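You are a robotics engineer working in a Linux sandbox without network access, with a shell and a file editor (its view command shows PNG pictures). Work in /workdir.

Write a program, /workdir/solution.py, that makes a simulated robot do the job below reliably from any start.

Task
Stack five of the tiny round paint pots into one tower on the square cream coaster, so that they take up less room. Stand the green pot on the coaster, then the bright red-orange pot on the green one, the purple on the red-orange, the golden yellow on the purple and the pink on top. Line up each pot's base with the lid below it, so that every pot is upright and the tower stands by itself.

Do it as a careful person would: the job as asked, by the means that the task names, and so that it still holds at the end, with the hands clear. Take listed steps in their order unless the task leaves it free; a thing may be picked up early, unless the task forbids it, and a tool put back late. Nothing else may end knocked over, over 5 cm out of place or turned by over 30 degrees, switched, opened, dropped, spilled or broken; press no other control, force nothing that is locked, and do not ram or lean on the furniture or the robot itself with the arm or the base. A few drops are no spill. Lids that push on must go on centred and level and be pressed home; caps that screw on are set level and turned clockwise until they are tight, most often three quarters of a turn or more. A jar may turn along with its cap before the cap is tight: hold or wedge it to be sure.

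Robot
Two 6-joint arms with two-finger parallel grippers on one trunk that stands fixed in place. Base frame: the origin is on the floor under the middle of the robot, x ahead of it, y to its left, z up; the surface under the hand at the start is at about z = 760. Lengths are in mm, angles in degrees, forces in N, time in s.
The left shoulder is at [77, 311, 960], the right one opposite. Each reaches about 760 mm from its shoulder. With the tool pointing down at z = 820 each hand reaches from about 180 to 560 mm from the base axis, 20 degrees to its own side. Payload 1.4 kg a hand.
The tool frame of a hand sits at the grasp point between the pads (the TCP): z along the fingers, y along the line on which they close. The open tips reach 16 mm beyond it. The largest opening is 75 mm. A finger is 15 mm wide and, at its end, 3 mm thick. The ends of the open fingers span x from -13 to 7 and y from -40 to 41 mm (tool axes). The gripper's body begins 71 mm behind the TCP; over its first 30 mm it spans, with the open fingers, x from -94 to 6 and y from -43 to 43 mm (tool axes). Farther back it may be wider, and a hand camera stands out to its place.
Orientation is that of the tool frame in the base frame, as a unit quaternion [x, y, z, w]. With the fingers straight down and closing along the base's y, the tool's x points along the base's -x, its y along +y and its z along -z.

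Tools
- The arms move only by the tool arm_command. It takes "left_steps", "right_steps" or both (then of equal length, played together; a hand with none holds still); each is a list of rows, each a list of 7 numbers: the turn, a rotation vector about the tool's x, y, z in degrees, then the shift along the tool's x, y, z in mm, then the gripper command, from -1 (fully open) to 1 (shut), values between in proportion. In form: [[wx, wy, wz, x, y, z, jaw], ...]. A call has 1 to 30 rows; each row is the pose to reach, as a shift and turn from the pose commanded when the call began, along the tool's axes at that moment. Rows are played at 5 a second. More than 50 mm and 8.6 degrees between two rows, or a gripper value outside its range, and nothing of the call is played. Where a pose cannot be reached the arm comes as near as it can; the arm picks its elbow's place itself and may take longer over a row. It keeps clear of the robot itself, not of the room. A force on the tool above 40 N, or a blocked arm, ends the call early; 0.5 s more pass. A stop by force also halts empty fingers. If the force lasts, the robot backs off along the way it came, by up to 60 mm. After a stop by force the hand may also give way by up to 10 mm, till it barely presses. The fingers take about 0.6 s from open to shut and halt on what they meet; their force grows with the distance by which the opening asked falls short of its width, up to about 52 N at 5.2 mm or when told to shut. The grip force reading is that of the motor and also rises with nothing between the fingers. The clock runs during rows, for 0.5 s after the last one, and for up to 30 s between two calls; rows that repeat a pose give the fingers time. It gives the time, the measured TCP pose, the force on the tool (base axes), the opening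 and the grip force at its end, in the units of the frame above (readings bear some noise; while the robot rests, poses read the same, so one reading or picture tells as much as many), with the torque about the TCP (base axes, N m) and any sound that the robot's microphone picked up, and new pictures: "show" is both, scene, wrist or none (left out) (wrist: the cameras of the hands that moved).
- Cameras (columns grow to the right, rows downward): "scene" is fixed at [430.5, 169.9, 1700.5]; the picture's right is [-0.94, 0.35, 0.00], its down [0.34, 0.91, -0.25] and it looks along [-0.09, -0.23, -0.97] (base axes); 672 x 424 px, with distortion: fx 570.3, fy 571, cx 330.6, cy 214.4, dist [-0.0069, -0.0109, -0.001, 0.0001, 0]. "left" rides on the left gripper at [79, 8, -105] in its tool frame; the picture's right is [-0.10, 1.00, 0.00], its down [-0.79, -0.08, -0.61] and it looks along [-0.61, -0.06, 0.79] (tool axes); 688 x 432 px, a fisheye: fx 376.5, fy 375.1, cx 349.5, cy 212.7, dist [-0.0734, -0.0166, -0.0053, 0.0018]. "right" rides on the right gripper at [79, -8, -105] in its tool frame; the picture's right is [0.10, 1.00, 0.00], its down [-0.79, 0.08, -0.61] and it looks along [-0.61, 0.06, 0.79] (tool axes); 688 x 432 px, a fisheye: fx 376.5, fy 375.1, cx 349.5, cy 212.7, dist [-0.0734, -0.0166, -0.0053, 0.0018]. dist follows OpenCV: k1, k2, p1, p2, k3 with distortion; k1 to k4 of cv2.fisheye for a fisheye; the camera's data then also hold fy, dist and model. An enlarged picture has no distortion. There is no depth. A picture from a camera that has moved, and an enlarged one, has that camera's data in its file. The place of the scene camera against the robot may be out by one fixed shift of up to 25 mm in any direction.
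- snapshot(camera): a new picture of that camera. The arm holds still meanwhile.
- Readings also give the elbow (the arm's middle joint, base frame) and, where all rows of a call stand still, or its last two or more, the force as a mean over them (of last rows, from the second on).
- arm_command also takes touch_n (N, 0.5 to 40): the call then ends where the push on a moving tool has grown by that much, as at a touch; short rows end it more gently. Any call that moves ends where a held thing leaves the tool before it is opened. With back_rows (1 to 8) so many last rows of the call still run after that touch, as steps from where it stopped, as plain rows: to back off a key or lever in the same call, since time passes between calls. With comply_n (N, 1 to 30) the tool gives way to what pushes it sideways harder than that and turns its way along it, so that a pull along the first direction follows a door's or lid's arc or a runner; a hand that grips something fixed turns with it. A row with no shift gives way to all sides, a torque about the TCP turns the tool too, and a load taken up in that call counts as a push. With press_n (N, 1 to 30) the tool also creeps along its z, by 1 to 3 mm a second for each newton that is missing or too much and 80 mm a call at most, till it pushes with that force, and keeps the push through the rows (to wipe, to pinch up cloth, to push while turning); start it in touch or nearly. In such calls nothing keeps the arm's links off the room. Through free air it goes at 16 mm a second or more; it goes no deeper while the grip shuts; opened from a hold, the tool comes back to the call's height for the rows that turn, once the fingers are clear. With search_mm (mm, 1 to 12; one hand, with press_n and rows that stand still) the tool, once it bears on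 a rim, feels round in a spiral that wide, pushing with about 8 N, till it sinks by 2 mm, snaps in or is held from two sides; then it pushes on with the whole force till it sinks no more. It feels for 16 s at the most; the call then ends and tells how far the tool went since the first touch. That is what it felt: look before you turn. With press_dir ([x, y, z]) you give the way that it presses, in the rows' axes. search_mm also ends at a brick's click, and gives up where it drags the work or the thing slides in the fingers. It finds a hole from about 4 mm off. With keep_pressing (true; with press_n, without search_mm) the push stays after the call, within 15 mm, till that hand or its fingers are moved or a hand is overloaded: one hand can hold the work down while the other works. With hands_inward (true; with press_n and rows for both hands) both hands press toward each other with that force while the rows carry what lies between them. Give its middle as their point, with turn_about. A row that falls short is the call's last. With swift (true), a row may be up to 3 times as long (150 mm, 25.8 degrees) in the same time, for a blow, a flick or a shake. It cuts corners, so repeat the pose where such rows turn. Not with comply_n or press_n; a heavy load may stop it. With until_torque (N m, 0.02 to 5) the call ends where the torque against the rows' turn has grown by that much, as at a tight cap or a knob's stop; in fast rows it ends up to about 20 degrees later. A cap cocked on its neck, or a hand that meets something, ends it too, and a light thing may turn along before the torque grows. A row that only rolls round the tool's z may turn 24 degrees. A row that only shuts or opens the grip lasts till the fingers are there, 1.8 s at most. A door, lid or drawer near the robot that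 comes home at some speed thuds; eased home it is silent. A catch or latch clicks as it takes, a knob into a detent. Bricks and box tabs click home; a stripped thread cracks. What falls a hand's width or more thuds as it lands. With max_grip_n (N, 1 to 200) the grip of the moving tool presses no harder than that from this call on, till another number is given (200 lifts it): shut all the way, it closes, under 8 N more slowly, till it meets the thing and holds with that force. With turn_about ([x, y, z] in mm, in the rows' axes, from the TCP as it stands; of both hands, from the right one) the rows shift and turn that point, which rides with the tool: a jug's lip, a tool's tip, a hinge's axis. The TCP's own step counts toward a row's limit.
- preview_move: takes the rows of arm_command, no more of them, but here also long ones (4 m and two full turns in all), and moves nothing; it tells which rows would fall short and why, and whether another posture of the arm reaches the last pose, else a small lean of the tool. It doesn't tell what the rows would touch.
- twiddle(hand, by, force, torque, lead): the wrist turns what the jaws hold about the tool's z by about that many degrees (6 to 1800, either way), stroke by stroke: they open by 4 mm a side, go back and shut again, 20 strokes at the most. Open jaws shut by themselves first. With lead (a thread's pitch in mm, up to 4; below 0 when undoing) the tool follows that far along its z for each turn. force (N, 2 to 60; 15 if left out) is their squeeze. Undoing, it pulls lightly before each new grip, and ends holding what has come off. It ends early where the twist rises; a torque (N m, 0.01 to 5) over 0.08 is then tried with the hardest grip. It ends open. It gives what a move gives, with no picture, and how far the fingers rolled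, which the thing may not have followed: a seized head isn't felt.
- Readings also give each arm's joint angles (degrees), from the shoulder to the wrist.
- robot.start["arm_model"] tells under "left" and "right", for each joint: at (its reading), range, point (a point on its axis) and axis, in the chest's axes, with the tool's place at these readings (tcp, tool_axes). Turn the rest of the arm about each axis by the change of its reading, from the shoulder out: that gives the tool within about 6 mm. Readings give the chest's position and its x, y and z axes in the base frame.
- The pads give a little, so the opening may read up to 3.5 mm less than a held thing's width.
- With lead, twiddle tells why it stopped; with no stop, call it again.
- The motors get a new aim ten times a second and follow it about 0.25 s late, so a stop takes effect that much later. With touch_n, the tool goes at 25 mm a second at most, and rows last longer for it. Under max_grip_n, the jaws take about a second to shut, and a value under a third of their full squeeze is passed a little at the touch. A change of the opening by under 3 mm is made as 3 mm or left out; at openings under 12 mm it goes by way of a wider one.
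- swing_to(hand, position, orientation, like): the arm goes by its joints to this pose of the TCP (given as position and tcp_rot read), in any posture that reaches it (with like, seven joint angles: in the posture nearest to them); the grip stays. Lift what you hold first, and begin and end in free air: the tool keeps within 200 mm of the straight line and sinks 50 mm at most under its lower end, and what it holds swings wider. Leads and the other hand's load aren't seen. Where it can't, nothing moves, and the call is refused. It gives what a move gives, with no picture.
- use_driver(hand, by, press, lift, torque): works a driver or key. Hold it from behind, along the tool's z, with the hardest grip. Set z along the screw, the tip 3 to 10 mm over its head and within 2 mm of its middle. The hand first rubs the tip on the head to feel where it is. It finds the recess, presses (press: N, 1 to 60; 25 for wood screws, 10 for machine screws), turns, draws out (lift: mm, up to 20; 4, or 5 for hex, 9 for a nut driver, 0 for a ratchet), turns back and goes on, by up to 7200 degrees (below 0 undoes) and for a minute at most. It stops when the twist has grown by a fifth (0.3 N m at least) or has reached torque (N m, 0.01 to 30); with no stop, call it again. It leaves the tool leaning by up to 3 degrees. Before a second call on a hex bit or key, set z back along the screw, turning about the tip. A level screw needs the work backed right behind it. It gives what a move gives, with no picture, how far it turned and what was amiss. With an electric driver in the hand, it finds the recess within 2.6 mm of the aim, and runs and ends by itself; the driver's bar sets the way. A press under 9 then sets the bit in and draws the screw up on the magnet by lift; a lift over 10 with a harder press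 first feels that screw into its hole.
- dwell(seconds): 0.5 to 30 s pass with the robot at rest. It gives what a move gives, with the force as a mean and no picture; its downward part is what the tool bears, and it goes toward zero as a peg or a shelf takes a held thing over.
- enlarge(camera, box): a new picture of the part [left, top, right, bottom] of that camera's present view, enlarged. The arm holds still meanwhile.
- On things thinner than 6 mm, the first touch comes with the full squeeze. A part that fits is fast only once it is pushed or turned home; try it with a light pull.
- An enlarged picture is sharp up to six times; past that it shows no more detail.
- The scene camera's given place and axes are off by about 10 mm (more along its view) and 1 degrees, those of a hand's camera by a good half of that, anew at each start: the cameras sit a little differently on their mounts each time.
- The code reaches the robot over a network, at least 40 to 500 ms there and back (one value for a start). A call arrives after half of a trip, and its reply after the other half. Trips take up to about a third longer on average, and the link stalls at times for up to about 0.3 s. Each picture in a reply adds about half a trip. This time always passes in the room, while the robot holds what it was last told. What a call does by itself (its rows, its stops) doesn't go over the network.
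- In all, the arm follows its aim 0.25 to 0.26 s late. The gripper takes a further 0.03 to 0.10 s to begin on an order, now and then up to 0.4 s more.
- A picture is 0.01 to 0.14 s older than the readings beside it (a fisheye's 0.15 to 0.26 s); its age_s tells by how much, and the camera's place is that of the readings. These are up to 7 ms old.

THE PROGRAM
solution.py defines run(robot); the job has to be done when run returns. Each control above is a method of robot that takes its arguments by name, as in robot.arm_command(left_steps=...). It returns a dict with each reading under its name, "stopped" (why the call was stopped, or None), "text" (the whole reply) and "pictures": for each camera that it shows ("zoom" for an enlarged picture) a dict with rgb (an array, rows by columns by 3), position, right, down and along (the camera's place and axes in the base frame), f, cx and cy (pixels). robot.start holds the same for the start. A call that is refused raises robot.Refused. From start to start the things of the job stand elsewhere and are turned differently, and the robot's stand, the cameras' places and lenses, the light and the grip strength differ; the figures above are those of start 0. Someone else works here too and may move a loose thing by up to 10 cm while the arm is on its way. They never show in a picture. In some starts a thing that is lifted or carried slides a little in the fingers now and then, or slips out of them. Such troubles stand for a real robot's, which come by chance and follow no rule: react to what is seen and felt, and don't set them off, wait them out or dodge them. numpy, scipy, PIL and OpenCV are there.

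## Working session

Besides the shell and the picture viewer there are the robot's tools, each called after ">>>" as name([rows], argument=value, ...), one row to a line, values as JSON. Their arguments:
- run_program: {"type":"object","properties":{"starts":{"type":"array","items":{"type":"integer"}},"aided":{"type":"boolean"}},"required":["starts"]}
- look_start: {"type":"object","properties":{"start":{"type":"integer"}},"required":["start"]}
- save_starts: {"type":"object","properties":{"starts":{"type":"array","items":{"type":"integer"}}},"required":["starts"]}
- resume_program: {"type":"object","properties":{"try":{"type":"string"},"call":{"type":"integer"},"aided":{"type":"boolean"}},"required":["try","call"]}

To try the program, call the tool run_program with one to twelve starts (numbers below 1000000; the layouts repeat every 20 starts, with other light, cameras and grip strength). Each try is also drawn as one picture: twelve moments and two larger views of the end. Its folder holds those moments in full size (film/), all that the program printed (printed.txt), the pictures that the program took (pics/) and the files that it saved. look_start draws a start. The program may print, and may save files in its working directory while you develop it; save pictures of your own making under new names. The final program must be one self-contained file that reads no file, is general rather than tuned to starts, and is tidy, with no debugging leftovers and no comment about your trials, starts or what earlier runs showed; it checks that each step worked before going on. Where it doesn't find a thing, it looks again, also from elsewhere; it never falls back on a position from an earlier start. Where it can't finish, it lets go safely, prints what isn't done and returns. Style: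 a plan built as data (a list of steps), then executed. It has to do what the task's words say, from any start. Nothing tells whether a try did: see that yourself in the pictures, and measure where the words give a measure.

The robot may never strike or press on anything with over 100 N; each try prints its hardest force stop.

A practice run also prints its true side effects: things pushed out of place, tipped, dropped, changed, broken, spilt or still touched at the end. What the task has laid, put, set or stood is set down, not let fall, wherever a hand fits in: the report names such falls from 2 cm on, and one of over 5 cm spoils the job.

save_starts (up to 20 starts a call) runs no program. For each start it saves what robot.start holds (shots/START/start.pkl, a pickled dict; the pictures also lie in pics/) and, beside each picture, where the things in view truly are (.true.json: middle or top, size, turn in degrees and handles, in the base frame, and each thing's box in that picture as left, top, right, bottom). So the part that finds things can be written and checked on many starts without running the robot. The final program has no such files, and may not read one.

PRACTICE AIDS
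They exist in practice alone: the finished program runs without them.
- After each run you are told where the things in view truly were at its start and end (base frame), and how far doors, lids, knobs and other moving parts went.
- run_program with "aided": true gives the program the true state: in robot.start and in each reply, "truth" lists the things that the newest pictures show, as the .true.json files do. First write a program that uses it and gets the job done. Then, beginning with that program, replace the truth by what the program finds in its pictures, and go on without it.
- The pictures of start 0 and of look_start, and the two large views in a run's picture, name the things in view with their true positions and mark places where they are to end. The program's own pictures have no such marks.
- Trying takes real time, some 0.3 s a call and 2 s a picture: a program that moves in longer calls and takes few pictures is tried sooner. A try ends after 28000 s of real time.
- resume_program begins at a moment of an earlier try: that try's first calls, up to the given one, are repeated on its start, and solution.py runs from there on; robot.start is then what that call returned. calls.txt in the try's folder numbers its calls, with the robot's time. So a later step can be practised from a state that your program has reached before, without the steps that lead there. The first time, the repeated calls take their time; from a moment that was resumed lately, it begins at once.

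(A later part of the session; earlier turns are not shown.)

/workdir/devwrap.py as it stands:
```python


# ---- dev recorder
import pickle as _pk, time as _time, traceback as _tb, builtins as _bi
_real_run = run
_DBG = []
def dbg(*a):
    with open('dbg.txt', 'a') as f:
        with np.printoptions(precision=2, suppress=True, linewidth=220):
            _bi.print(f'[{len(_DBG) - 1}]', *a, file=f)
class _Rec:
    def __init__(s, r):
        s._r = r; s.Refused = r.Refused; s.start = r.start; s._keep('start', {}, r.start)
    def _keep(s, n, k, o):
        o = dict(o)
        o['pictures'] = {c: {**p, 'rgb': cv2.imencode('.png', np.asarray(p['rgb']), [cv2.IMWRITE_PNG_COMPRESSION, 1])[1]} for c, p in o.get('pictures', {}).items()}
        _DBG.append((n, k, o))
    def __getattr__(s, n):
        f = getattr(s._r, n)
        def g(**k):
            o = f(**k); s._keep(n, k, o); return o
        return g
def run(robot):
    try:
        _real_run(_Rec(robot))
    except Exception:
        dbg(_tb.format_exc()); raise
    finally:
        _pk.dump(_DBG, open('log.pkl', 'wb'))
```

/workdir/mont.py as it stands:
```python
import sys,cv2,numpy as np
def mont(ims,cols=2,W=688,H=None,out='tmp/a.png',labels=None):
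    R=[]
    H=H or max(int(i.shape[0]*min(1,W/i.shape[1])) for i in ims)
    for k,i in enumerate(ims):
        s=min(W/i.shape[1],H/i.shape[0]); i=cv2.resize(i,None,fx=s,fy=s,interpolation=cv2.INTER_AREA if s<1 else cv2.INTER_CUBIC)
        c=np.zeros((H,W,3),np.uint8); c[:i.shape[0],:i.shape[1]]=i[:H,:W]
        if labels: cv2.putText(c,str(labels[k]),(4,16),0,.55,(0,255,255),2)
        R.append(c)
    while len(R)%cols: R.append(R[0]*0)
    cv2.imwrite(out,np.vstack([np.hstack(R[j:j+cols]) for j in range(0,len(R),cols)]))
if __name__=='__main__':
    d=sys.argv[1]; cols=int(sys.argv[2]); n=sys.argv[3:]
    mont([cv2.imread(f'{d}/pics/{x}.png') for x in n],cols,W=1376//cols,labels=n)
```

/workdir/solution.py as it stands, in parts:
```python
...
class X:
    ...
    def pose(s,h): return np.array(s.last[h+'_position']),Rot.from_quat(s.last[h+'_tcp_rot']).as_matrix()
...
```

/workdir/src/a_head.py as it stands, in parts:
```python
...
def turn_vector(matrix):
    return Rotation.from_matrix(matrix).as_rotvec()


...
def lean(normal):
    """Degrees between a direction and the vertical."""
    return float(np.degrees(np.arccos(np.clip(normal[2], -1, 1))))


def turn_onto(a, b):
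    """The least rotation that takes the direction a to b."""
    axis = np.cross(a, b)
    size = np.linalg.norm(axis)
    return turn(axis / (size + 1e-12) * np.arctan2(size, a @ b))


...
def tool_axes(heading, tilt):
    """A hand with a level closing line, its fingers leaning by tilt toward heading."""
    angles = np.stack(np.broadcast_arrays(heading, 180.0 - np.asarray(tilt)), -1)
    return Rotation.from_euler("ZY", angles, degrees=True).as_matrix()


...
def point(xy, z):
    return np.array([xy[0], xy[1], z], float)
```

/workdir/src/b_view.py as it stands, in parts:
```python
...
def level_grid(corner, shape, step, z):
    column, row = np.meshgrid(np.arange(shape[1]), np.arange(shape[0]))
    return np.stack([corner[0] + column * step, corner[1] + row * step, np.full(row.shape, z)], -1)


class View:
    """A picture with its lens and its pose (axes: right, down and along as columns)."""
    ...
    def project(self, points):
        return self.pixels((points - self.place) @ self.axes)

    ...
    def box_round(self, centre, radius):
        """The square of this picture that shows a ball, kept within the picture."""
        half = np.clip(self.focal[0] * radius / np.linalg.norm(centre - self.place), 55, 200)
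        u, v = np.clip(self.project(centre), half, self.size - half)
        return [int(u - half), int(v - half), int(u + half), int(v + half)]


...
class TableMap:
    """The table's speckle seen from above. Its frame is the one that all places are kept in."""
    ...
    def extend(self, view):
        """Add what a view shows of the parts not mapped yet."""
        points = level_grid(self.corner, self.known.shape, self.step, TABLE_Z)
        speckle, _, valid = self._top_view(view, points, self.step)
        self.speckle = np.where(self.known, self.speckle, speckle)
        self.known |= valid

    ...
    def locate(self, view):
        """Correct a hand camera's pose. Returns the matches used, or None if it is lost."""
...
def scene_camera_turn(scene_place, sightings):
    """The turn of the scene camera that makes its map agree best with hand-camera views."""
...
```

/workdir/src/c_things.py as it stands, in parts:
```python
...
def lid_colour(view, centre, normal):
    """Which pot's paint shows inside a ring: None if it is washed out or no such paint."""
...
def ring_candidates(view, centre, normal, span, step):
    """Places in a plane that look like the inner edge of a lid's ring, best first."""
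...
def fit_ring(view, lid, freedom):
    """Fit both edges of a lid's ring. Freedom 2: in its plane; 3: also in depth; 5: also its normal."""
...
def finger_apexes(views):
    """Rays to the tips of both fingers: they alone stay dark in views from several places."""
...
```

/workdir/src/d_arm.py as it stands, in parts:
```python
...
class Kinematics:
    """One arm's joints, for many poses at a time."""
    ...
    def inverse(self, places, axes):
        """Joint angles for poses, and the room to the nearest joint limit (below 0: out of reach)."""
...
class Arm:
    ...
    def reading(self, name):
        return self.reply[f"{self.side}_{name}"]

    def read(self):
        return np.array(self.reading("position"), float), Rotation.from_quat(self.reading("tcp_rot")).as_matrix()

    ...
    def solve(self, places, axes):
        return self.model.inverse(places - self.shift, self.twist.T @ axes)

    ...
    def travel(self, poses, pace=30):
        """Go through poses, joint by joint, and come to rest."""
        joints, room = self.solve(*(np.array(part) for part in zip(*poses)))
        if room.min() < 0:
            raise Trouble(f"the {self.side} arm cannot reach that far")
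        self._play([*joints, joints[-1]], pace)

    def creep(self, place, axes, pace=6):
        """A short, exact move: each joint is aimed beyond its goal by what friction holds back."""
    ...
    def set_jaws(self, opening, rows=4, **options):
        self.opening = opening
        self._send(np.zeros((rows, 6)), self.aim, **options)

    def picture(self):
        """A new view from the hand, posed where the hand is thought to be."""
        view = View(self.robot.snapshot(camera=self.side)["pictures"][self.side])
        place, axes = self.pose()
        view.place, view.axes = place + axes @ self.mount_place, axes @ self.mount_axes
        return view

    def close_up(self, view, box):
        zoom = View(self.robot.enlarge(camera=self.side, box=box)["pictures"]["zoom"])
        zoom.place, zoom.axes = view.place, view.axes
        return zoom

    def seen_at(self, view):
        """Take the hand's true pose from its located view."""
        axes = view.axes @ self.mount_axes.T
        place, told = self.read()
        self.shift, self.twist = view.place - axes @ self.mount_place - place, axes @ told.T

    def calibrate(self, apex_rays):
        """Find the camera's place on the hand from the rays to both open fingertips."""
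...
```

View /workdir/start0/pics/000_scene.png

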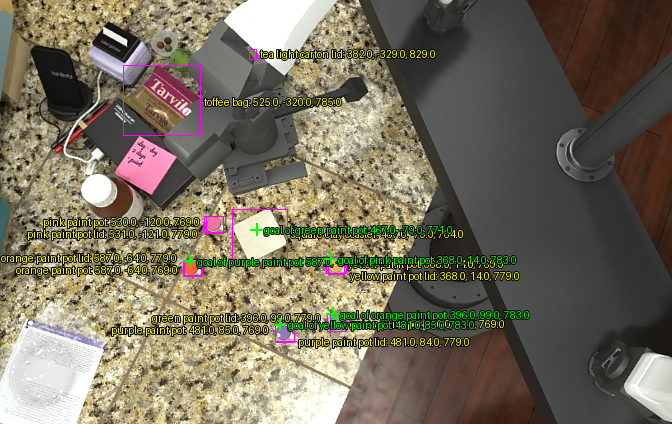

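View /workdir/start0/pics/000_right.png

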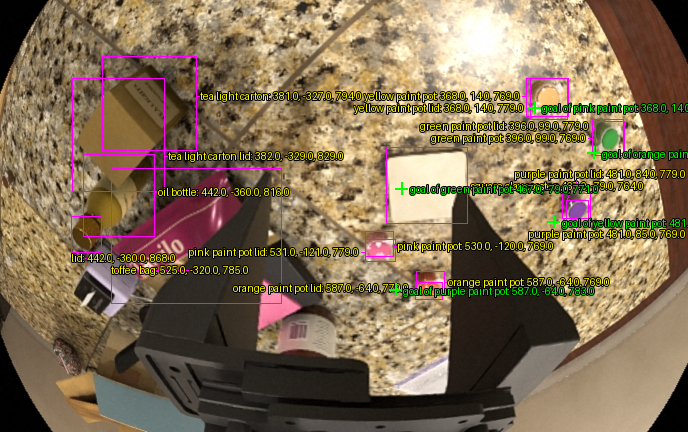

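```bash
cd /workdir && mkdir -p exp && cat > build.py <<'EOF'
import sys,glob
parts=sys.argv[1]; extra=sys.argv[2:]
s=''.join(open(f).read() for f in sorted(glob.glob(f'src/[{parts}]_*.py')))
for e in extra: s+='\n\n'+open(e).read()
open('solution.py','w').write(s)
compile(s,'solution.py','exec')
print(len(s.splitlines()),'lines')
EOF
cat > lg.py <<'EOF'
import pickle,glob,cv2,numpy as np,time
from mont import mont
np.set_printoptions(precision=2,suppress=True,linewidth=200)
def src(parts='a-z'):
    return ''.join(open(f).read() for f in sorted(glob.glob(f'src/[{parts}]_*.py')))
class Pic(dict):
    def __getitem__(s,k):
        v=dict.__getitem__(s,k)
        return cv2.imdecode(v,1) if k=='rgb' else v
def load(d):
    L=pickle.load(open(d+'/log.pkl','rb'))
    for n,k,o in L: o['pictures']={c:Pic(p) for c,p in o['pictures'].items()}
    return L
def bgr(L,i):
    return list(L[i][2]['pictures'].values())[-1]['rgb'][...,::-1].copy()
EOF
cat > exp/x1.py <<'EOF'
def park(arm):
    place, axes = arm.pose()
    arm.travel([(point(place, max(place[2], 1000)), axes), (np.array([230, 520 * arm.sign, 1010.]), tool_axes(40 * arm.sign, 0))], pace=40)

def scene_views(robot):
    whole = View(robot.snapshot(camera="scene")["pictures"]["scene"])
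    wanted = whole.project(level_grid(WORK_AREA[0], (35, 31), 20, TABLE_Z)).reshape(-1, 2)
    tiles = []
    for left in (208, 0, 416):
        for top in (132, 0, 264):
            box = [left, top, left + 256, top + 160]
            if np.all((wanted > box[:2]) & (wanted < box[2:]), 1).sum() > 25:
                tiles.append(View(robot.enlarge(camera="scene", box=box)["pictures"]["zoom"]))
    return whole, tiles

SURVEY = {"left": [((330, 60, 960), -20), ((370, -10, 945), -35), ((420, 40, 935), -45)],
          "right": [((330, -100, 960), 20), ((360, -40, 945), 0), ((420, -90, 935), 35)]}

def run(robot):
    arms = [Arm(robot, s) for s in ("left", "right")]
    for arm in arms:
        park(arm)
        dbg('park', arm.read()[0], arm.aim[0])
    whole, tiles = scene_views(robot)
    t = _time.process_time()
    table = TableMap(tiles)
    dbg('map', len(tiles), _time.process_time() - t)
    sight = []
    for arm in arms:
        zooms = []
        for place, heading in SURVEY[arm.side]:
            arm.travel([(np.array(place, float), tool_axes(heading, 0))], pace=40)
            v = arm.picture()
            t = _time.process_time()
            m = table.locate(v)
            if m:
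                arm.seen_at(v); sight.append((v, *m))
            dbg(arm.side, 'loc', m and len(m[0]), arm.shift, np.degrees(turn_vector(arm.twist)), _time.process_time() - t)
            zooms.append(arm.close_up(v, [200, 30, 500, 330]))
        rays = finger_apexes(zooms)
        old = arm.mount_place
        dbg('apex', rays is not None and arm.calibrate(rays), old, arm.mount_place)
        park(arm)
    t = _time.process_time()
    R = scene_camera_turn(whole.place, sight)
    dbg('scene turn', np.degrees(turn_vector(R)), _time.process_time() - t)
    print(arm.reply['time_s'])
EOF
python3 build.py a-d exp/x1.py devwrap.py
```

```text
686 lines
```

>>> run_program(starts=[1,4], aided=true)

```text
start 1: the program crashed; ended at 15 s after 13 calls; force stops 0; side effects: none; picture: runs/004_start1/film.png
truly, at the start (base frame, mm): green paint pot middle [396.0, 99.0, 769.0], turned 135.0 degrees; square clay coaster middle [368.0, -107.0, 764.0], turned 66.0 degrees; orange paint pot middle [587.0, -64.0, 769.0], turned 135.0 degrees; purple paint pot middle [481.0, 85.0, 769.0], turned 135.0 degrees; yellow paint pot middle [368.0, 14.0, 769.0], turned 135.0 degrees; pink paint pot middle [530.0, -120.0, 769.0], turned 135.0 degrees; yellow paint pot lid middle [368.0, 14.0, 779.0], turned to -0.0 degrees (shut 0.0, open 150.0); tea light carton lid middle [382.0, -329.0, 829.0], turned to -0.0 degrees (shut 0.0, open 170.0); tea light carton middle [381.0, -327.0, 794.0], turned 125.0 degrees; lid middle [442.0, -360.0, 868.0], turned 135.0 degrees; green paint pot lid middle [396.0, 99.0, 779.0], turned to -0.0 degrees (shut 0.0, open 150.0); pink paint pot lid middle [531.0, -121.0, 779.0], turned to -0.0 degrees (shut 0.0, open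 150.0); oil bottle middle [442.0, -360.0, 816.0], turned 135.0 degrees; purple paint pot lid middle [481.0, 84.0, 779.0], turned to -0.0 degrees (shut 0.0, open 150.0); toffee bag middle [525.0, -320.0, 785.0], turned 120.0 degrees; orange paint pot lid middle [587.0, -64.0, 779.0], turned to -0.0 degrees (shut 0.0, open 150.0)
truly, at the end (base frame, mm): green paint pot middle [396.0, 99.0, 769.0], turned 135.0 degrees; square clay coaster middle [368.0, -107.0, 764.0], turned 66.0 degrees; orange paint pot middle [587.0, -64.0, 769.0], turned 135.0 degrees; purple paint pot middle [481.0, 85.0, 769.0], turned 135.0 degrees; yellow paint pot middle [368.0, 14.0, 769.0], turned 135.0 degrees; pink paint pot middle [530.0, -120.0, 769.0], turned 135.0 degrees; yellow paint pot lid middle [368.0, 14.0, 779.0], turned to -0.0 degrees (shut 0.0, open 150.0); green paint pot lid middle [396.0, 99.0, 779.0], turned to -0.0 degrees (shut 0.0, open 150.0); damp clay cup middle [241.0, -600.0, 789.0], turned 135.0 degrees; purple paint pot lid middle [481.0, 84.0, 779.0], turned to -0.0 degrees (shut 0.0, open 150.0); ware board middle [226.0, -608.0, 764.0], turned 135.0 degrees; damp clay bowl middle [274.0, -674.0, 785.0], turned 135.0 degrees; lid middle [442.0, -360.0, 868.0], turned 135.0 degrees; tea light carton lid middle [382.0, -329.0, 829.0], turned to -0.0 degrees (shut 0.0, open 170.0); wooden potter's rib middle [70.0, -608.0, 762.0], turned 155.0 degrees; tea light carton middle [381.0, -327.0, 794.0], turned 125.0 degrees
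truly, parts that move: yellow paint pot lid turns from 0 (shut) to 150 (open) degrees: -0 at the start, -0 to -0 on the way, -0 at the end; tea light carton lid turns from 0 (shut) to 170 (open) degrees: -0 at the start, -0 to -0 on the way, -0 at the end; green paint pot lid turns from 0 (shut) to 150 (open) degrees: -0 at the start, -0 to -0 on the way, -0 at the end; pink paint pot lid turns from 0 (shut) to 150 (open) degrees: -0 at the start, -0 to -0 on the way, -0 at the end; purple paint pot lid turns from 0 (shut) to 150 (open) degrees: -0 at the start, -0 to -0 on the way, -0 at the end; orange paint pot lid turns from 0 (shut) to 150 (open) degrees: -0 at the start, -0 to -0 on the way, -0 at the end; brown paint pot lid turns from 0 (shut) to 150 (open) degrees: -0 at the start, -0 to -0 on the way, -0 at the end
Traceback (most recent call last):
  File "solution.py", line 682, in run
    _real_run(_Rec(robot))
    ~~~~~~~~~^^^^^^^^^^^^^
  File "solution.py", line 640, in run
    arm.travel([(np.array(place, float), tool_axes(heading, 0))], pace=40)
    ~~~~~~~~~~^^^^^^^^^^^^^^^^^^^^^^^^^^^^^^^^^^^^^^^^^^^^^^^^^^^^^^^^^^^^
  File "solution.py", line 556, in travel
    raise Trouble(f"the {self.side} arm cannot reach that far")
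<run_path>.Trouble: the left arm cannot reach that far

start 4: the program crashed; ended at 24 s after 15 calls; force stops 0; side effects: none; picture: runs/004_start4/film.png
truly, at the start (base frame, mm): green paint pot middle [431.0, 134.0, 769.0], turned 135.0 degrees; square clay coaster middle [479.0, 4.0, 764.0], turned -106.0 degrees; orange paint pot middle [622.0, -28.0, 769.0], turned 135.0 degrees; purple paint pot middle [516.0, 120.0, 769.0], turned 135.0 degrees; yellow paint pot middle [403.0, 49.0, 769.0], turned 135.0 degrees; pink paint pot middle [566.0, -85.0, 769.0], turned 135.0 degrees; green paint pot lid middle [432.0, 134.0, 779.0], turned to -0.0 degrees (shut 0.0, open 150.0); yellow paint pot lid middle [403.0, 49.0, 779.0], turned to -0.0 degrees (shut 0.0, open 150.0); purple paint pot lid middle [517.0, 120.0, 779.0], turned to -0.0 degrees (shut 0.0, open 150.0); tea light carton lid middle [418.0, -293.0, 829.0], turned to -0.0 degrees (shut 0.0, open 170.0); tea light carton middle [417.0, -292.0, 794.0], turned 125.0 degrees; lid middle [477.0, -325.0, 868.0], turned 135.0 degrees; pink paint pot lid middle [566.0, -85.0, 779.0], turned to -0.0 degrees (shut 0.0, open 150.0); orange paint pot lid middle [623.0, -29.0, 779.0], turned to -0.0 degrees (shut 0.0, open 150.0); oil bottle middle [477.0, -325.0, 816.0], turned 135.0 degrees; toffee bag middle [560.0, -285.0, 785.0], turned 120.0 degrees
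truly, at the end (base frame, mm): green paint pot middle [431.0, 134.0, 769.0], turned 135.0 degrees; square clay coaster middle [479.0, 4.0, 764.0], turned -106.0 degrees; orange paint pot middle [622.0, -28.0, 769.0], turned 135.0 degrees; purple paint pot middle [516.0, 120.0, 769.0], turned 135.0 degrees; yellow paint pot middle [403.0, 49.0, 769.0], turned 135.0 degrees; pink paint pot middle [566.0, -85.0, 769.0], turned 135.0 degrees; yellow paint pot lid middle [403.0, 49.0, 779.0], turned to -0.0 degrees (shut 0.0, open 150.0); green paint pot lid middle [432.0, 134.0, 779.0], turned to -0.0 degrees (shut 0.0, open 150.0); damp clay cup middle [276.0, -565.0, 789.0], turned 135.0 degrees; ware board middle [262.0, -573.0, 764.0], turned 135.0 degrees; damp clay bowl middle [309.0, -639.0, 785.0], turned 135.0 degrees; purple paint pot lid middle [517.0, 120.0, 779.0], turned to -0.0 degrees (shut 0.0, open 150.0); wooden potter's rib middle [105.0, -572.0, 762.0], turned 155.0 degrees; wire loop tool middle [198.0, -662.0, 765.0], turned 139.0 degrees; rubber stamp middle [120.0, -679.0, 799.0], turned 149.0 degrees; dial middle [28.0, -636.0, 808.0], turned to 0.0 degrees (shut 0.0, open 355.0)
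truly, parts that move: green paint pot lid turns from 0 (shut) to 150 (open) degrees: -0 at the start, -0 to -0 on the way, -0 at the end; yellow paint pot lid turns from 0 (shut) to 150 (open) degrees: -0 at the start, -0 to -0 on the way, -0 at the end; purple paint pot lid turns from 0 (shut) to 150 (open) degrees: -0 at the start, -0 to -0 on the way, -0 at the end; tea light carton lid turns from 0 (shut) to 170 (open) degrees: -0 at the start, -0 to -0 on the way, -0 at the end; pink paint pot lid turns from 0 (shut) to 150 (open) degrees: -0 at the start, -0 to -0 on the way, -0 at the end; orange paint pot lid turns from 0 (shut) to 150 (open) degrees: -0 at the start, -0 to -0 on the way, -0 at the end; brown paint pot lid turns from 0 (shut) to 150 (open) degrees: -0 at the start, -0 to -0 on the way, -0 at the end; dial turns from 0 (shut) to 355 (open) degrees: 0 at the start, 0 to 0 on the way, 0 at the end
Traceback (most recent call last):
  File "solution.py", line 682, in run
    _real_run(_Rec(robot))
    ~~~~~~~~~^^^^^^^^^^^^^
  File "solution.py", line 640, in run
    arm.travel([(np.array(place, float), tool_axes(heading, 0))], pace=40)
    ~~~~~~~~~~^^^^^^^^^^^^^^^^^^^^^^^^^^^^^^^^^^^^^^^^^^^^^^^^^^^^^^^^^^^^
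  File "solution.py", line 556, in travel
    raise Trouble(f"the {self.side} arm cannot reach that far")
<run_path>.Trouble: the left arm cannot reach that far
```

```bash
cd /workdir && cat runs/004_start1/dbg.txt | head -8; cat runs/004_start4/dbg.txt | head -8; cat > t1.py <<'EOF'
from lg import *
exec(src('a-d'))
st=pickle.load(open('shots/0/start.pkl','rb'))
K=Kinematics(st,'left')
print(np.degrees(K.limits))
for z in (900,930,960,1000):
    row=[]
    for r in range(350,640,20):
        p=np.array([60+r*.8,300-r*.6,z]); 
        tl=np.arange(0,50,1.)
        j,room=K.inverse(np.tile(p,(50,1)),tool_axes(-37+0*tl,tl))
        ok=tl[room>3]
        row.append(f'{r}:{int(ok.min()) if len(ok) else "-"}')
    print(z,' '.join(row))
for z in (785,800,820,845,870):
    row=[]
    for r in range(450,700,20):
        p=np.array([60+r*.8,300-r*.6,z]); 
        tl=np.arange(0,60,1.)
        j,room=K.inverse(np.tile(p,(60,1)),tool_axes(-37+0*tl,tl))
        ok=tl[room>3]
        row.append(f'{r}:{int(ok.min()) if len(ok) else "-"}')
    print(z,' '.join(row))
EOF
python3 t1.py
```

```text
[1] park [ 229.8  518.2 1010.2] [ 230.  520. 1010.]
[2] park [ 229.1 -521.6 1008.3] [ 230. -520. 1010.]
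[10] map 7 3.709866431
[12] left loc 346 [ 10.28 -10.88  -4.12] [-1.13 -3.78 -2.1 ] 1.1268613149999993
[13] Traceback (most recent call last):
  File "solution.py", line 682, in run
    _real_run(_Rec(robot))
    ~~~~~~~~~^^^^^^^^^^^^^
[1] park [ 230.6  520.2 1007.6] [ 230.  520. 1010.]
[2] park [ 232.3 -520.7 1008.3] [ 230. -520. 1010.]
[12] map 9 4.498015766
[14] left loc 331 [12.16  0.13 -0.24] [-0.03 -2.98 -2.34] 0.7977297500000002
[15] Traceback (most recent call last):
  File "solution.py", line 682, in run
    _real_run(_Rec(robot))
    ~~~~~~~~~^^^^^^^^^^^^^
[[-148.  -88.   18.  -88.    2. -118.]
 [ 173.  118.  175.   88.  178.  118.]]
900 350:0 370:0 390:0 410:0 430:0 450:1 470:4 490:8 510:13 530:18 550:22 570:26 590:31 610:35 630:40
930 350:0 370:0 390:0 410:0 430:1 450:4 470:8 490:11 510:16 530:20 550:25 570:29 590:33 610:38 630:42
960 350:0 370:0 390:0 410:2 430:5 450:8 470:11 490:15 510:19 530:23 550:28 570:32 590:36 610:40 630:45
1000 350:2 370:4 390:6 410:9 430:11 450:14 470:17 490:20 510:24 530:28 550:32 570:36 590:41 610:45 630:49
785 450:0 470:0 490:1 510:6 530:11 550:15 570:20 590:25 610:29 630:34 650:39 670:45 690:50
800 450:0 470:0 490:2 510:7 530:11 550:16 570:21 590:25 610:30 630:35 650:40 670:45 690:50
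820 450:0 470:0 490:3 510:7 530:12 550:17 570:21 590:26 610:31 630:35 650:40 670:45 690:51
845 450:0 470:0 490:4 510:9 530:14 550:18 570:23 590:27 610:32 630:37 650:41 670:46 690:52
870 450:0 470:2 490:6 510:11 530:15 550:20 570:24 590:29 610:33 630:38 650:43 670:48 690:53
```

```bash
cd /workdir && cat > exp/common.py <<'EOF'
def park(arm):
    place, axes = arm.pose()
    arm.travel([stance(arm, point(place, max(place[2], 950)), None), (np.array([230, 520 * arm.sign, 1010.]), tool_axes(40 * arm.sign, 0))], pace=40)

def stance(arm, place, heading):
    if heading is None:
        y = arm.pose()[1][:, 1]
        heading = np.degrees(np.arctan2(-y[0], y[1]))
    tilts = np.arange(0, 60, 3.0)
    axes = tool_axes(heading, tilts)
    _, room = arm.solve(np.tile(place, (len(tilts), 1)), axes)
    return np.array(place, float), axes[np.argmax(room > 3)]

def scene_views(robot):
    whole = View(robot.snapshot(camera="scene")["pictures"]["scene"])
    wanted = whole.project(level_grid(WORK_AREA[0], (35, 31), 20, TABLE_Z)).reshape(-1, 2)
    tiles = []
    for left in (208, 0, 416):
        for top in (132, 0, 264):
            box = [left, top, left + 256, top + 160]
            if np.all((wanted > box[:2]) & (wanted < box[2:]), 1).sum() > 25:
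                tiles.append(View(robot.enlarge(camera="scene", box=box)["pictures"]["zoom"]))
    return whole, tiles

SURVEY = {"left": [((330, 60, 945), -20), ((350, 0, 935), -35), ((410, 50, 930), -45)],
          "right": [((330, -100, 945), 20), ((350, -30, 935), 0), ((420, -100, 930), 35)]}

def survey(robot, arms):
    for arm in arms:
        park(arm)
    whole, tiles = scene_views(robot)
    table = TableMap(tiles)
    sight = []
    for arm in arms:
        zooms = []
        for place, heading in SURVEY[arm.side]:
            arm.travel([stance(arm, place, heading)], pace=40)
            v = arm.picture()
            m = table.locate(v)
            if m:
                arm.seen_at(v); sight.append((v, *m))
            dbg(arm.side, 'loc', m and len(m[0]), arm.shift, np.degrees(turn_vector(arm.twist)))
            zooms.append(arm.close_up(v, [200, 30, 500, 330]))
        rays = finger_apexes(zooms)
        old = arm.mount_place
        dbg('apex', rays is not None and arm.calibrate(rays), old, arm.mount_place)
        park(arm)
    R = scene_camera_turn(whole.place, sight)
    dbg('scene turn', np.degrees(turn_vector(R)))
    for v in [whole, *tiles]:
        v.axes = R @ v.axes
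    table = TableMap(tiles)
    for v, *_ in sight:
        if table.locate(v):
            table.extend(v)
    return table, whole, tiles
EOF
cat > exp/x2.py <<'EOF'
def run(robot):
    arms = [Arm(robot, s) for s in ("left", "right")]
    L, Rr = arms
    table, whole, tiles = survey(robot, arms)
    T = {t['name']: t for t in _DBG[3][2]['truth']}
    def look(arm):
        v = arm.picture(); m = table.locate(v)
        if m: arm.seen_at(v)
        else: dbg('LOST')
        return v
    def pot(arm, v, guess, span=40, freedom=3):
        z = arm.close_up(v, v.box_round(guess, span + 14))
        c = ring_candidates(z, guess, UP, span, 0.4)
        if not c:
            dbg('no ring'); return None
        l = fit_ring(z, Lid(c[0][1], UP), freedom)
        dbg('pot', round(c[0][0], 2), l and (l.centre, round(lean(l.normal), 1), round(l.quality, 2)), lid_colour(z, c[0][1], UP))
        return l
    def servo(arm, place, axes, n=3):
        for i in range(n):
            arm.creep(place, axes)
            r = arm.pose()[0] - place
            v = look(arm)
            p, a = arm.pose()
            dbg('servo read', r, 'seen', p - place, np.degrees(turn_vector(a @ axes.T)), 'F', arm.reading('wrist_force'))
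            if np.linalg.norm(p - place) < 0.5: break
        return v
    def held(arm, v):
        p, a = arm.pose()
        g = p + a @ GRIP_POINT
        z = arm.close_up(v, v.box_round(g, 26))
        c = ring_candidates(z, g, UP, 10, 0.3)
        l = c and fit_ring(z, Lid(c[0][1], UP), 3)
        l = l and fit_ring(z, l, 5)
        dbg('held', l and ((l.centre - p) @ a, l.normal @ a, l.normal, round(l.quality, 2)), 'w', arm.reading('grip_width'), arm.reading('grasp_force'))
        return l
    def watch(p):
        v = Rr.picture(); Rr.close_up(v, v.box_round(p, 70))
    g = point(T['green paint pot']['centre'], TABLE_Z + RING_HEIGHT)
    ax = tool_axes(-45, 0)
    L.travel([stance(L, g + [0, 0, 150], -45), (g + [0, 0, 60], ax)])
    v = look(L); l = pot(L, v, g)
    l = pot(L, v, l.centre, 10)
    f = (RING_HEIGHT + TABLE_Z - v.place[2]) / (l.centre[2] - v.place[2])
    dbg('depth ratio', f)
    Rr.travel([stance(Rr, (330, -150, 950), 60), (l.centre + [-60, -110, 40], tool_axes(62, 45))])
    look(Rr); watch(l.centre + [0, 0, 80])
    L.set_jaws(45)
    goal = l.centre - ax @ GRIP_POINT
    v = servo(L, goal + [0, 0, 25], ax, 2); l = pot(L, v, l.centre, 10)
    goal = l.centre - ax @ GRIP_POINT
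    v = servo(L, goal, ax); held(L, v); watch(l.centre)
    L.set_jaws(0, rows=10, max_grip_n=8)
    v = look(L); held(L, v); watch(l.centre)
    L.creep(goal + [0, 0, 15], ax)
    v = look(L); held(L, v); watch(l.centre)
    L.set_jaws(0, rows=5, max_grip_n=20)
    v = look(L); held(L, v)
    L.set_jaws(0, rows=5, max_grip_n=45)
    v = look(L); held(L, v); watch(l.centre)
    L.set_jaws(0, rows=5, max_grip_n=15)
    # onto the yellow pot
    y = point(T['yellow paint pot']['centre'], TABLE_Z + RING_HEIGHT) + (l.centre - g)
    L.travel([(goal + [0, 0, 55], ax), (y + [0, 0, 55] - ax @ GRIP_POINT, ax)])
    v = look(L); h = held(L, v); t = pot(L, v, y, 14)
    p, a = L.pose()
    off = (h.base - p) @ a
    ax2 = turn_onto(h.normal, UP) @ a
    for gap in (10, 3, 1.5, 0.5, -0.5, -1.5):
        v = servo(L, t.centre + [0, 0, gap] - ax2 @ off, ax2, 2); h = held(L, v)
        dbg('gap', gap, h and h.base - t.centre)
        if gap in (3, -1.5): watch(t.centre + [0, 0, 10])
    L.set_jaws(50)
    v = look(L); h = held(L, v)
    L.creep(L.pose()[0] + [0, 0, 40], ax2)
    v = look(L); pot(L, v, t.centre + [0, 0, 20], 10, 5); watch(t.centre + [0, 0, 10])
    o = robot.snapshot(camera='scene')
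    dbg([(t['name'], t['centre'], t.get('tilt'), t.get('now')) for t in o['truth'] if 'green' in t['name'] or 'yellow' in t['name']])
EOF
python3 build.py a-d exp/common.py exp/x2.py devwrap.py
```

```text
775 lines
```

>>> run_program(starts=[0], aided=true)

```text
start 0: the program crashed; ended at 104 s after 77 calls; force stops 0; side effects: paint green lid is still touched; picture: runs/005_start0/film.png
truly, at the start (base frame, mm): green paint pot middle [396.0, 99.0, 769.0], turned 135.0 degrees; square clay coaster middle [467.0, -79.0, 764.0], turned -83.0 degrees; orange paint pot middle [587.0, -64.0, 769.0], turned 135.0 degrees; purple paint pot middle [481.0, 85.0, 769.0], turned 135.0 degrees; yellow paint pot middle [368.0, 14.0, 769.0], turned 135.0 degrees; pink paint pot middle [530.0, -120.0, 769.0], turned 135.0 degrees; yellow paint pot lid middle [368.0, 14.0, 779.0], turned to -0.0 degrees (shut 0.0, open 150.0); tea light carton lid middle [382.0, -329.0, 829.0], turned to -0.0 degrees (shut 0.0, open 170.0); pink paint pot lid middle [531.0, -121.0, 779.0], turned to -0.0 degrees (shut 0.0, open 150.0); tea light carton middle [381.0, -327.0, 794.0], turned 125.0 degrees; lid middle [442.0, -360.0, 868.0], turned 135.0 degrees; oil bottle middle [442.0, -360.0, 816.0], turned 135.0 degrees; toffee bag middle [525.0, -320.0, 785.0], turned 120.0 degrees; orange paint pot lid middle [587.0, -64.0, 779.0], turned to -0.0 degrees (shut 0.0, open 150.0); green paint pot lid middle [396.0, 99.0, 779.0], turned to -0.0 degrees (shut 0.0, open 150.0); purple paint pot lid middle [481.0, 84.0, 779.0], turned to -0.0 degrees (shut 0.0, open 150.0)
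truly, at the end (base frame, mm): green paint pot middle [376.0, 60.0, 810.0], turned 145.0 degrees; square clay coaster middle [467.0, -79.0, 764.0], turned -83.0 degrees; orange paint pot middle [587.0, -64.0, 769.0], turned 135.0 degrees; purple paint pot middle [481.0, 85.0, 769.0], turned 135.0 degrees; yellow paint pot middle [368.0, 14.0, 769.0], turned 135.0 degrees; pink paint pot middle [530.0, -120.0, 769.0], turned 135.0 degrees; green paint pot lid middle [376.0, 58.0, 820.0], turned to 0.0 degrees (shut 0.0, open 150.0); yellow paint pot lid middle [368.0, 14.0, 779.0], turned to -0.0 degrees (shut 0.0, open 150.0); purple paint pot lid middle [481.0, 84.0, 779.0], turned to -0.0 degrees (shut 0.0, open 150.0); pink paint pot lid middle [531.0, -121.0, 779.0], turned to -0.0 degrees (shut 0.0, open 150.0); orange paint pot lid middle [587.0, -64.0, 779.0], turned to -0.0 degrees (shut 0.0, open 150.0); tea light carton middle [381.0, -327.0, 794.0], turned 125.0 degrees; tea light carton lid middle [382.0, -329.0, 829.0], turned to -0.0 degrees (shut 0.0, open 170.0); toffee bag middle [525.0, -320.0, 785.0], turned 120.0 degrees; oil bottle middle [442.0, -360.0, 816.0], turned 135.0 degrees; sticky note pad middle [607.0, -255.0, 784.0], turned 130.0 degrees
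truly, parts that move: yellow paint pot lid turns from 0 (shut) to 150 (open) degrees: -0 at the start, -0 to -0 on the way, -0 at the end; tea light carton lid turns from 0 (shut) to 170 (open) degrees: -0 at the start, -0 to -0 on the way, -0 at the end; pink paint pot lid turns from 0 (shut) to 150 (open) degrees: -0 at the start, -0 to -0 on the way, -0 at the end; orange paint pot lid turns from 0 (shut) to 150 (open) degrees: -0 at the start, -0 to -0 on the way, -0 at the end; green paint pot lid turns from 0 (shut) to 150 (open) degrees: -0 at the start, -0 to -0 on the way, 0 at the end; purple paint pot lid turns from 0 (shut) to 150 (open) degrees: -0 at the start, -0 to -0 on the way, -0 at the end; brown paint pot lid turns from 0 (shut) to 150 (open) degrees: -0 at the start, -0 to -0 on the way, -0 at the end
Traceback (most recent call last):
  File "solution.py", line 771, in run
    _real_run(_Rec(robot))
    ~~~~~~~~~^^^^^^^^^^^^^
  File "solution.py", line 736, in run
    v = servo(L, t.centre + [0, 0, gap] - ax2 @ off, ax2, 2); h = held(L, v)
  File "solution.py", line 687, in servo
    arm.creep(place, axes)
    ~~~~~~~~~^^^^^^^^^^^^^
  File "solution.py", line 569, in creep
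    self._play([now + lead, goal + lead, goal + lead, goal + lead, goal + slack], pace)
    ~~~~~~~~~~^^^^^^^^^^^^^^^^^^^^^^^^^^^^^^^^^^^^^^^^^^^^^^^^^^^^^^^^^^^^^^^^^^^^^^^^^
  File "solution.py", line 541, in _play
    self._send(np.c_[turns, (places[part] - self.aim[0]) @ self.aim[1]],
    ~~~~~~~~~~^^^^^^^^^^^^^^^^^^^^^^^^^^^^^^^^^^^^^^^^^^^^^^^^^^^^^^^^^^
  File "solution.py", line 550, in _send
    raise Trouble(f"the {self.side} arm stopped short ({self.reply['stopped'] or 'out of reach'})")
<run_path>.Trouble: the left arm stopped short (out of reach)
```

```bash
cd /workdir && cat $(ls -d runs/* | tail -1)/dbg.txt
```

```text
[12] left loc 329 [ 4.43  6.15 -2.18] [ 0.13 -3.45 -1.87]
[15] left loc 392 [ 3.23  3.91 -2.97] [-0.17 -3.46 -1.68]
[18] left loc 392 [ 3.    5.26 -1.78] [ 0.52 -3.57 -1.85]
[19] apex True [  80.16    8.63 -104.15] [ 71.85   3.95 -94.88]
[22] right loc 273 [-0.81  5.12  6.89] [-1.82  0.71 -5.9 ]
[25] right loc 294 [0.18 5.94 5.68] [-1.88  0.89 -6.18]
[28] right loc 262 [1.33 4.97 6.34] [-1.74  1.22 -5.81]
[29] apex True [  79.11   -8.   -104.73] [  78.73  -14.42 -105.29]
[30] scene turn [-0.21 -0.91  0.  ]
[33] pot 0.87 (array([414.71, 116.08, 782.56]), 0.0, np.float64(0.81)) green
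[34] pot 0.89 (array([414.75, 116.08, 782.63]), 0.0, np.float64(0.93)) green
[34] depth ratio 1.01790600529155
[41] servo read [-1.91  0.61  0.29] seen [-2.09 -0.27 -1.03] [ 0.35  0.19 -0.25] F [-2.7, 1.2, -0.8]
[43] servo read [ 2.11 -1.47  1.37] seen [ 2.14 -1.52  1.76] [-0.19 -0.42  0.02] F [-0.1, 0.2, 0.2]
[44] pot 0.9 (array([414.67, 116.34, 782.  ]), 0.0, np.float64(0.94)) green
[46] servo read [ 0.32  0.13 -0.71] seen [ 0.34  0.7  -1.56] [0.1  0.08 0.12] F [2.2, -1.7, -0.2]
[48] servo read [-1.26  1.1  -1.46] seen [-0.95  0.93 -1.33] [0.06 0.34 0.12] F [-0.1, 0.2, -0.5]
[50] servo read [-0.05  0.13  0.77] seen [0.13 0.32 0.96] [-0.11  0.03 -0.02] F [-1.5, -0.4, 1.0]
[51] held (array([-2.99, -0.36,  4.5 ]), array([-0., -0., -1.]), array([0., 0., 1.]), np.float64(0.94)) w 44.9 0.0
[56] held (array([-3.71, -0.12,  4.76]), array([ 0.01, -0.  , -1.  ]), array([-0.,  0.,  1.]), np.float64(0.8)) w 24.5 11.3
[61] held (array([-3.76, -0.13,  4.83]), array([ 0.01, -0.  , -1.  ]), array([-0.,  0.,  1.]), np.float64(0.82)) w 24.5 10.9
[66] held (array([-3.73, -0.11,  4.79]), array([ 0.01, -0.  , -1.  ]), array([-0.,  0.,  1.]), np.float64(0.82)) w 24.5 19.4
[69] held (array([-3.72, -0.11,  4.77]), array([ 0.01, -0.  , -1.  ]), array([-0.,  0.,  1.]), np.float64(0.8)) w 24.1 40.2
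[75] held (array([-5.99, -0.57,  8.24]), array([ 0.02,  0.06, -1.  ]), array([ 0.02, -0.05,  1.  ]), np.float64(0.57)) w 24.5 17.2
[76] pot 0.92 (array([385.77,  30.86, 782.76]), 0.0, np.float64(0.92)) yellow
[77] Traceback (most recent call last):
  File "solution.py", line 771, in run
    _real_run(_Rec(robot))
    ~~~~~~~~~^^^^^^^^^^^^^
  File "solution.py", line 736, in run
    v = servo(L, t.centre + [0, 0, gap] - ax2 @ off, ax2, 2); h = held(L, v)
  File "solution.py", line 687, in servo
    arm.creep(place, axes)
    ~~~~~~~~~^^^^^^^^^^^^^
  File "solution.py", line 569, in creep
    self._play([now + lead, goal + lead, goal + lead, goal + lead, goal + slack], pace)
    ~~~~~~~~~~^^^^^^^^^^^^^^^^^^^^^^^^^^^^^^^^^^^^^^^^^^^^^^^^^^^^^^^^^^^^^^^^^^^^^^^^^
  File "solution.py", line 541, in _play
    self._send(np.c_[turns, (places[part] - self.aim[0]) @ self.aim[1]],
    ~~~~~~~~~~^^^^^^^^^^^^^^^^^^^^^^^^^^^^^^^^^^^^^^^^^^^^^^^^^^^^^^^^^^
               (places[part][-1], axes[part][-1]), **options)
               ^^^^^^^^^^^^^^^^^^^^^^^^^^^^^^^^^^^^^^^^^^^^^^
  File "solution.py", line 550, in _send
    raise Trouble(f"the {self.side} arm stopped short ({self.reply['stopped'] or 'out of reach'})")
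<run_path>.Trouble: the left arm stopped short (out of reach)
```

```bash
cd /workdir && cat > v.py <<'EOF'
import sys
from lg import *
d=sys.argv[1]; d=d if '/' in d else glob.glob(f'runs/{d}')[0]
L=load(d); cols=int(sys.argv[2]); W=int(sys.argv[3]); idx=[int(x) for x in sys.argv[4:]]
mont([bgr(L,i) for i in idx],cols,W=W,labels=idx)
EOF
cat > calls.py <<'EOF'
import sys
from lg import *
d=sys.argv[1]; d=d if '/' in d else glob.glob(f'runs/{d}')[0]
L=load(d); a,b=int(sys.argv[2]),int(sys.argv[3])
for i,(n,k,o) in list(enumerate(L))[a:b+1]:
    if n=='arm_command':
        s='left' if 'left_steps' in k else 'right'
        print(i,s,len(k[s+'_steps']),'t',o['time_s'],o[s+'_position'],o[s+'_joint angles'],'F',o[s+'_wrist_force'],'w',o[s+'_grip_width'],o['stopped'] or '', {a:b for a,b in k.items() if 'steps' not in a} or '')
    else: print(i,n,k)
EOF
python3 calls.py '005*' 30 77; python3 -c "
from lg import *
L=load('runs/005_start0'); print(L[77][2]['text']); print(np.array(L[77][1]['left_steps']))"; python3 v.py '005*' 3 460 38 53 58 63 56 75
```

```text
30 right 17 t 38.3 [229.3, -525.5, 1000.9] [-51.5, 12.5, 0.0, 86.0, 82.5, 88.2, -17.2] F [-1.7, 1.6, -1.1] w 75.1  
31 left 25 t 54.8 [395.3, 94.0, 847.4] [31.9, 43.2, 0.0, 75.7, 62.9, 87.9, -11.1] F [0.7, 0.7, 1.6] w 75.1  
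32 snapshot {'camera': 'left'}
33 enlarge {'camera': 'left', 'box': [204, 0, 429, 224]}
34 enlarge {'camera': 'left', 'box': [315, 53, 425, 163]}
35 right 26 t 62.0 [367.2, -4.8, 824.3] [38.9, 21.1, 0.0, 130.0, -16.3, 72.0, -19.7] F [0.6, -2.0, 2.3] w 75.1  
36 snapshot {'camera': 'right'}
37 snapshot {'camera': 'right'}
38 enlarge {'camera': 'right', 'box': [290, 197, 494, 402]}
39 left 4 t 64.8 [392.9, 95.6, 845.9] [32.0, 43.3, 0.0, 76.1, 63.1, 88.0, -11.4] F [-0.5, 1.4, 1.6] w 44.9  
40 left 12 t 67.8 [394.2, 105.2, 805.8] [30.7, 46.5, 0.0, 80.3, 56.5, 87.8, -12.5] F [-2.7, 1.2, -0.8] w 44.9  
41 snapshot {'camera': 'left'}
42 left 7 t 70.7 [398.4, 104.0, 808.2] [30.5, 46.3, 0.0, 79.7, 56.5, 87.6, -12.5] F [-0.1, 0.2, 0.2] w 44.9  
43 snapshot {'camera': 'left'}
44 enlarge {'camera': 'left', 'box': [293, 99, 419, 224]}
45 left 11 t 74.5 [396.5, 105.9, 780.1] [30.4, 49.0, 0.0, 81.9, 52.1, 87.6, -12.5] F [2.2, -1.7, -0.2] w 44.9  
46 snapshot {'camera': 'left'}
47 left 5 t 77.0 [394.9, 106.3, 780.2] [30.3, 49.0, 0.0, 82.0, 52.3, 87.5, -12.5] F [-0.1, 0.2, -0.5] w 44.9  
48 snapshot {'camera': 'left'}
49 left 7 t 79.8 [395.8, 105.5, 782.3] [30.4, 48.6, 0.0, 82.0, 52.2, 87.4, -12.6] F [-1.5, -0.4, 1.0] w 44.9  
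50 snapshot {'camera': 'left'}
51 enlarge {'camera': 'left', 'box': [280, 130, 439, 289]}
52 snapshot {'camera': 'right'}
53 enlarge {'camera': 'right', 'box': [294, 82, 496, 284]}
54 left 10 t 85.2 [395.6, 105.8, 782.4] [30.4, 48.6, 0.0, 82.1, 52.3, 87.5, -12.6] F [1.9, -1.2, 1.3] w 24.5  {'max_grip_n': 8}
55 snapshot {'camera': 'left'}
56 enlarge {'camera': 'left', 'box': [280, 130, 439, 289]}
57 snapshot {'camera': 'right'}
58 enlarge {'camera': 'right', 'box': [294, 82, 496, 284]}
59 left 9 t 88.9 [395.0, 105.1, 796.0] [30.5, 47.3, 0.0, 81.1, 54.7, 87.5, -12.6] F [-0.4, 1.1, 0.1] w 24.5  
60 snapshot {'camera': 'left'}
61 enlarge {'camera': 'left', 'box': [280, 130, 439, 289]}
62 snapshot {'camera': 'right'}
63 enlarge {'camera': 'right', 'box': [294, 82, 496, 284]}
64 left 5 t 91.9 [395.1, 105.5, 796.1] [30.4, 47.3, 0.0, 81.1, 54.7, 87.5, -12.6] F [-0.4, 0.1, -0.4] w 24.5  {'max_grip_n': 20}
65 snapshot {'camera': 'left'}
66 enlarge {'camera': 'left', 'box': [280, 130, 439, 289]}
67 left 5 t 94.5 [396.0, 105.2, 796.1] [30.4, 47.3, 0.0, 81.1, 54.5, 87.5, -12.6] F [0.6, -0.6, -1.0] w 24.1  {'max_grip_n': 45}
68 snapshot {'camera': 'left'}
69 enlarge {'camera': 'left', 'box': [280, 130, 439, 289]}
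70 snapshot {'camera': 'right'}
71 enlarge {'camera': 'right', 'box': [294, 82, 496, 284]}
72 left 5 t 97.4 [395.5, 105.3, 796.2] [30.4, 47.3, 0.0, 81.1, 54.7, 87.5, -12.6] F [-2.7, 0.9, -1.1] w 24.5  {'max_grip_n': 15}
73 left 7 t 99.4 [381.2, 67.1, 830.7] [36.8, 50.6, 0.0, 67.6, 68.4, 92.1, -0.1] F [0.6, 14.0, -2.7] w 24.5  
74 snapshot {'camera': 'left'}
75 enlarge {'camera': 'left', 'box': [280, 130, 439, 289]}
76 enlarge {'camera': 'left', 'box': [194, 140, 311, 257]}
77 left 21 t 104.3 [374.2, 63.3, 824.7] [38.1, 52.1, 0.0, 66.9, 69.4, 93.7, 4.9] F [-1.4, 11.1, 1.1] w 24.5  
time_s: 104.3
left_position: [374.2, 63.3, 824.7]
left_tcp_rot: [0.287, 0.955, 0.057, -0.057]
left_wrist_force: [-1.4, 11.1, 1.1]
left_moment: [-0.47, 0.3, 0.54]
left_grip_width: 24.5
left_grasp_force: 17.4
left_joint angles: [38.1, 52.1, 0.0, 66.9, 69.4, 93.7, 4.9]
left_elbow: [240.0, 159.0, 1122.1]
left hand out of reach, approached as far as the arm can: row 15 (row 15: the arm would meet the other arm; short by 3.0 mm and 0.0 degrees)
right_position: [348.6, -25.6, 803.3]
right_tcp_rot: [-0.482, 0.801, 0.195, 0.296]
right_wrist_force: [-1.9, -7.0, 2.9]
right_moment: [0.71, -0.2, -0.52]
right_grip_width: 75.1
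right_grasp_force: 0.1
right_joint angles: [38.4, 21.6, 0.0, 131.4, -11.4, 73.1, -17.7]
right_elbow: [152.2, -227.0, 1206.0]
left joints allow a turn about the tool's z of: [0.0, -80.0]
chest position: [0.0, -0.0, 960.0]
chest axes: [[1.0, 0.0, 0.0], [0.0, 1.0, 0.0], [0.0, 0.0, 1.0]]
[[-0.57  0.55 -0.78  2.29  5.34  1.28  1.  ]
 [-1.14  1.1  -1.56  4.65 10.64  2.54  1.  ]
 [-1.7   1.65 -2.33  7.07 15.89  3.75  1.  ]
 [-2.26  2.21 -3.09  9.55 21.1   4.94  1.  ]
 [-2.82  2.77 -3.85 12.1  26.26  6.09  1.  ]
 [-3.38  3.33 -4.6  14.71 31.37  7.21  1.  ]
 [-3.93  3.89 -5.34 17.38 36.44  8.29  1.  ]
 [-4.48  4.46 -6.08 20.11 41.45  9.34  1.  ]
 [-4.35  4.15 -6.09 17.74 36.47 11.06  1.  ]
 [-4.21  3.84 -6.1  15.44 31.44 12.78  1.  ]
 [-4.07  3.53 -6.11 13.19 26.37 14.49  1.  ]
 [-3.92  3.22 -6.12 11.01 21.26 16.2   1.  ]
 [-3.76  2.92 -6.13  8.88 16.11 17.9   1.  ]
 [-3.6   2.63 -6.13  6.82 10.91 19.6   1.  ]
 [-3.43  2.33 -6.14  4.82  5.68 21.29  1.  ]
 [-3.26  2.04 -6.14  2.89  0.41 22.98  1.  ]
 [-3.08  1.76 -6.14  1.02 -4.9  24.66  1.  ]
 [-3.08  1.76 -6.14  1.02 -4.9  24.66  1.  ]
 [-3.08  1.76 -6.14  1.02 -4.9  24.66  1.  ]
 [-3.17  1.68 -6.13  1.59 -3.55 21.94  1.  ]
 [-3.26  1.59 -6.11  2.19 -2.21 19.21  1.  ]]
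```

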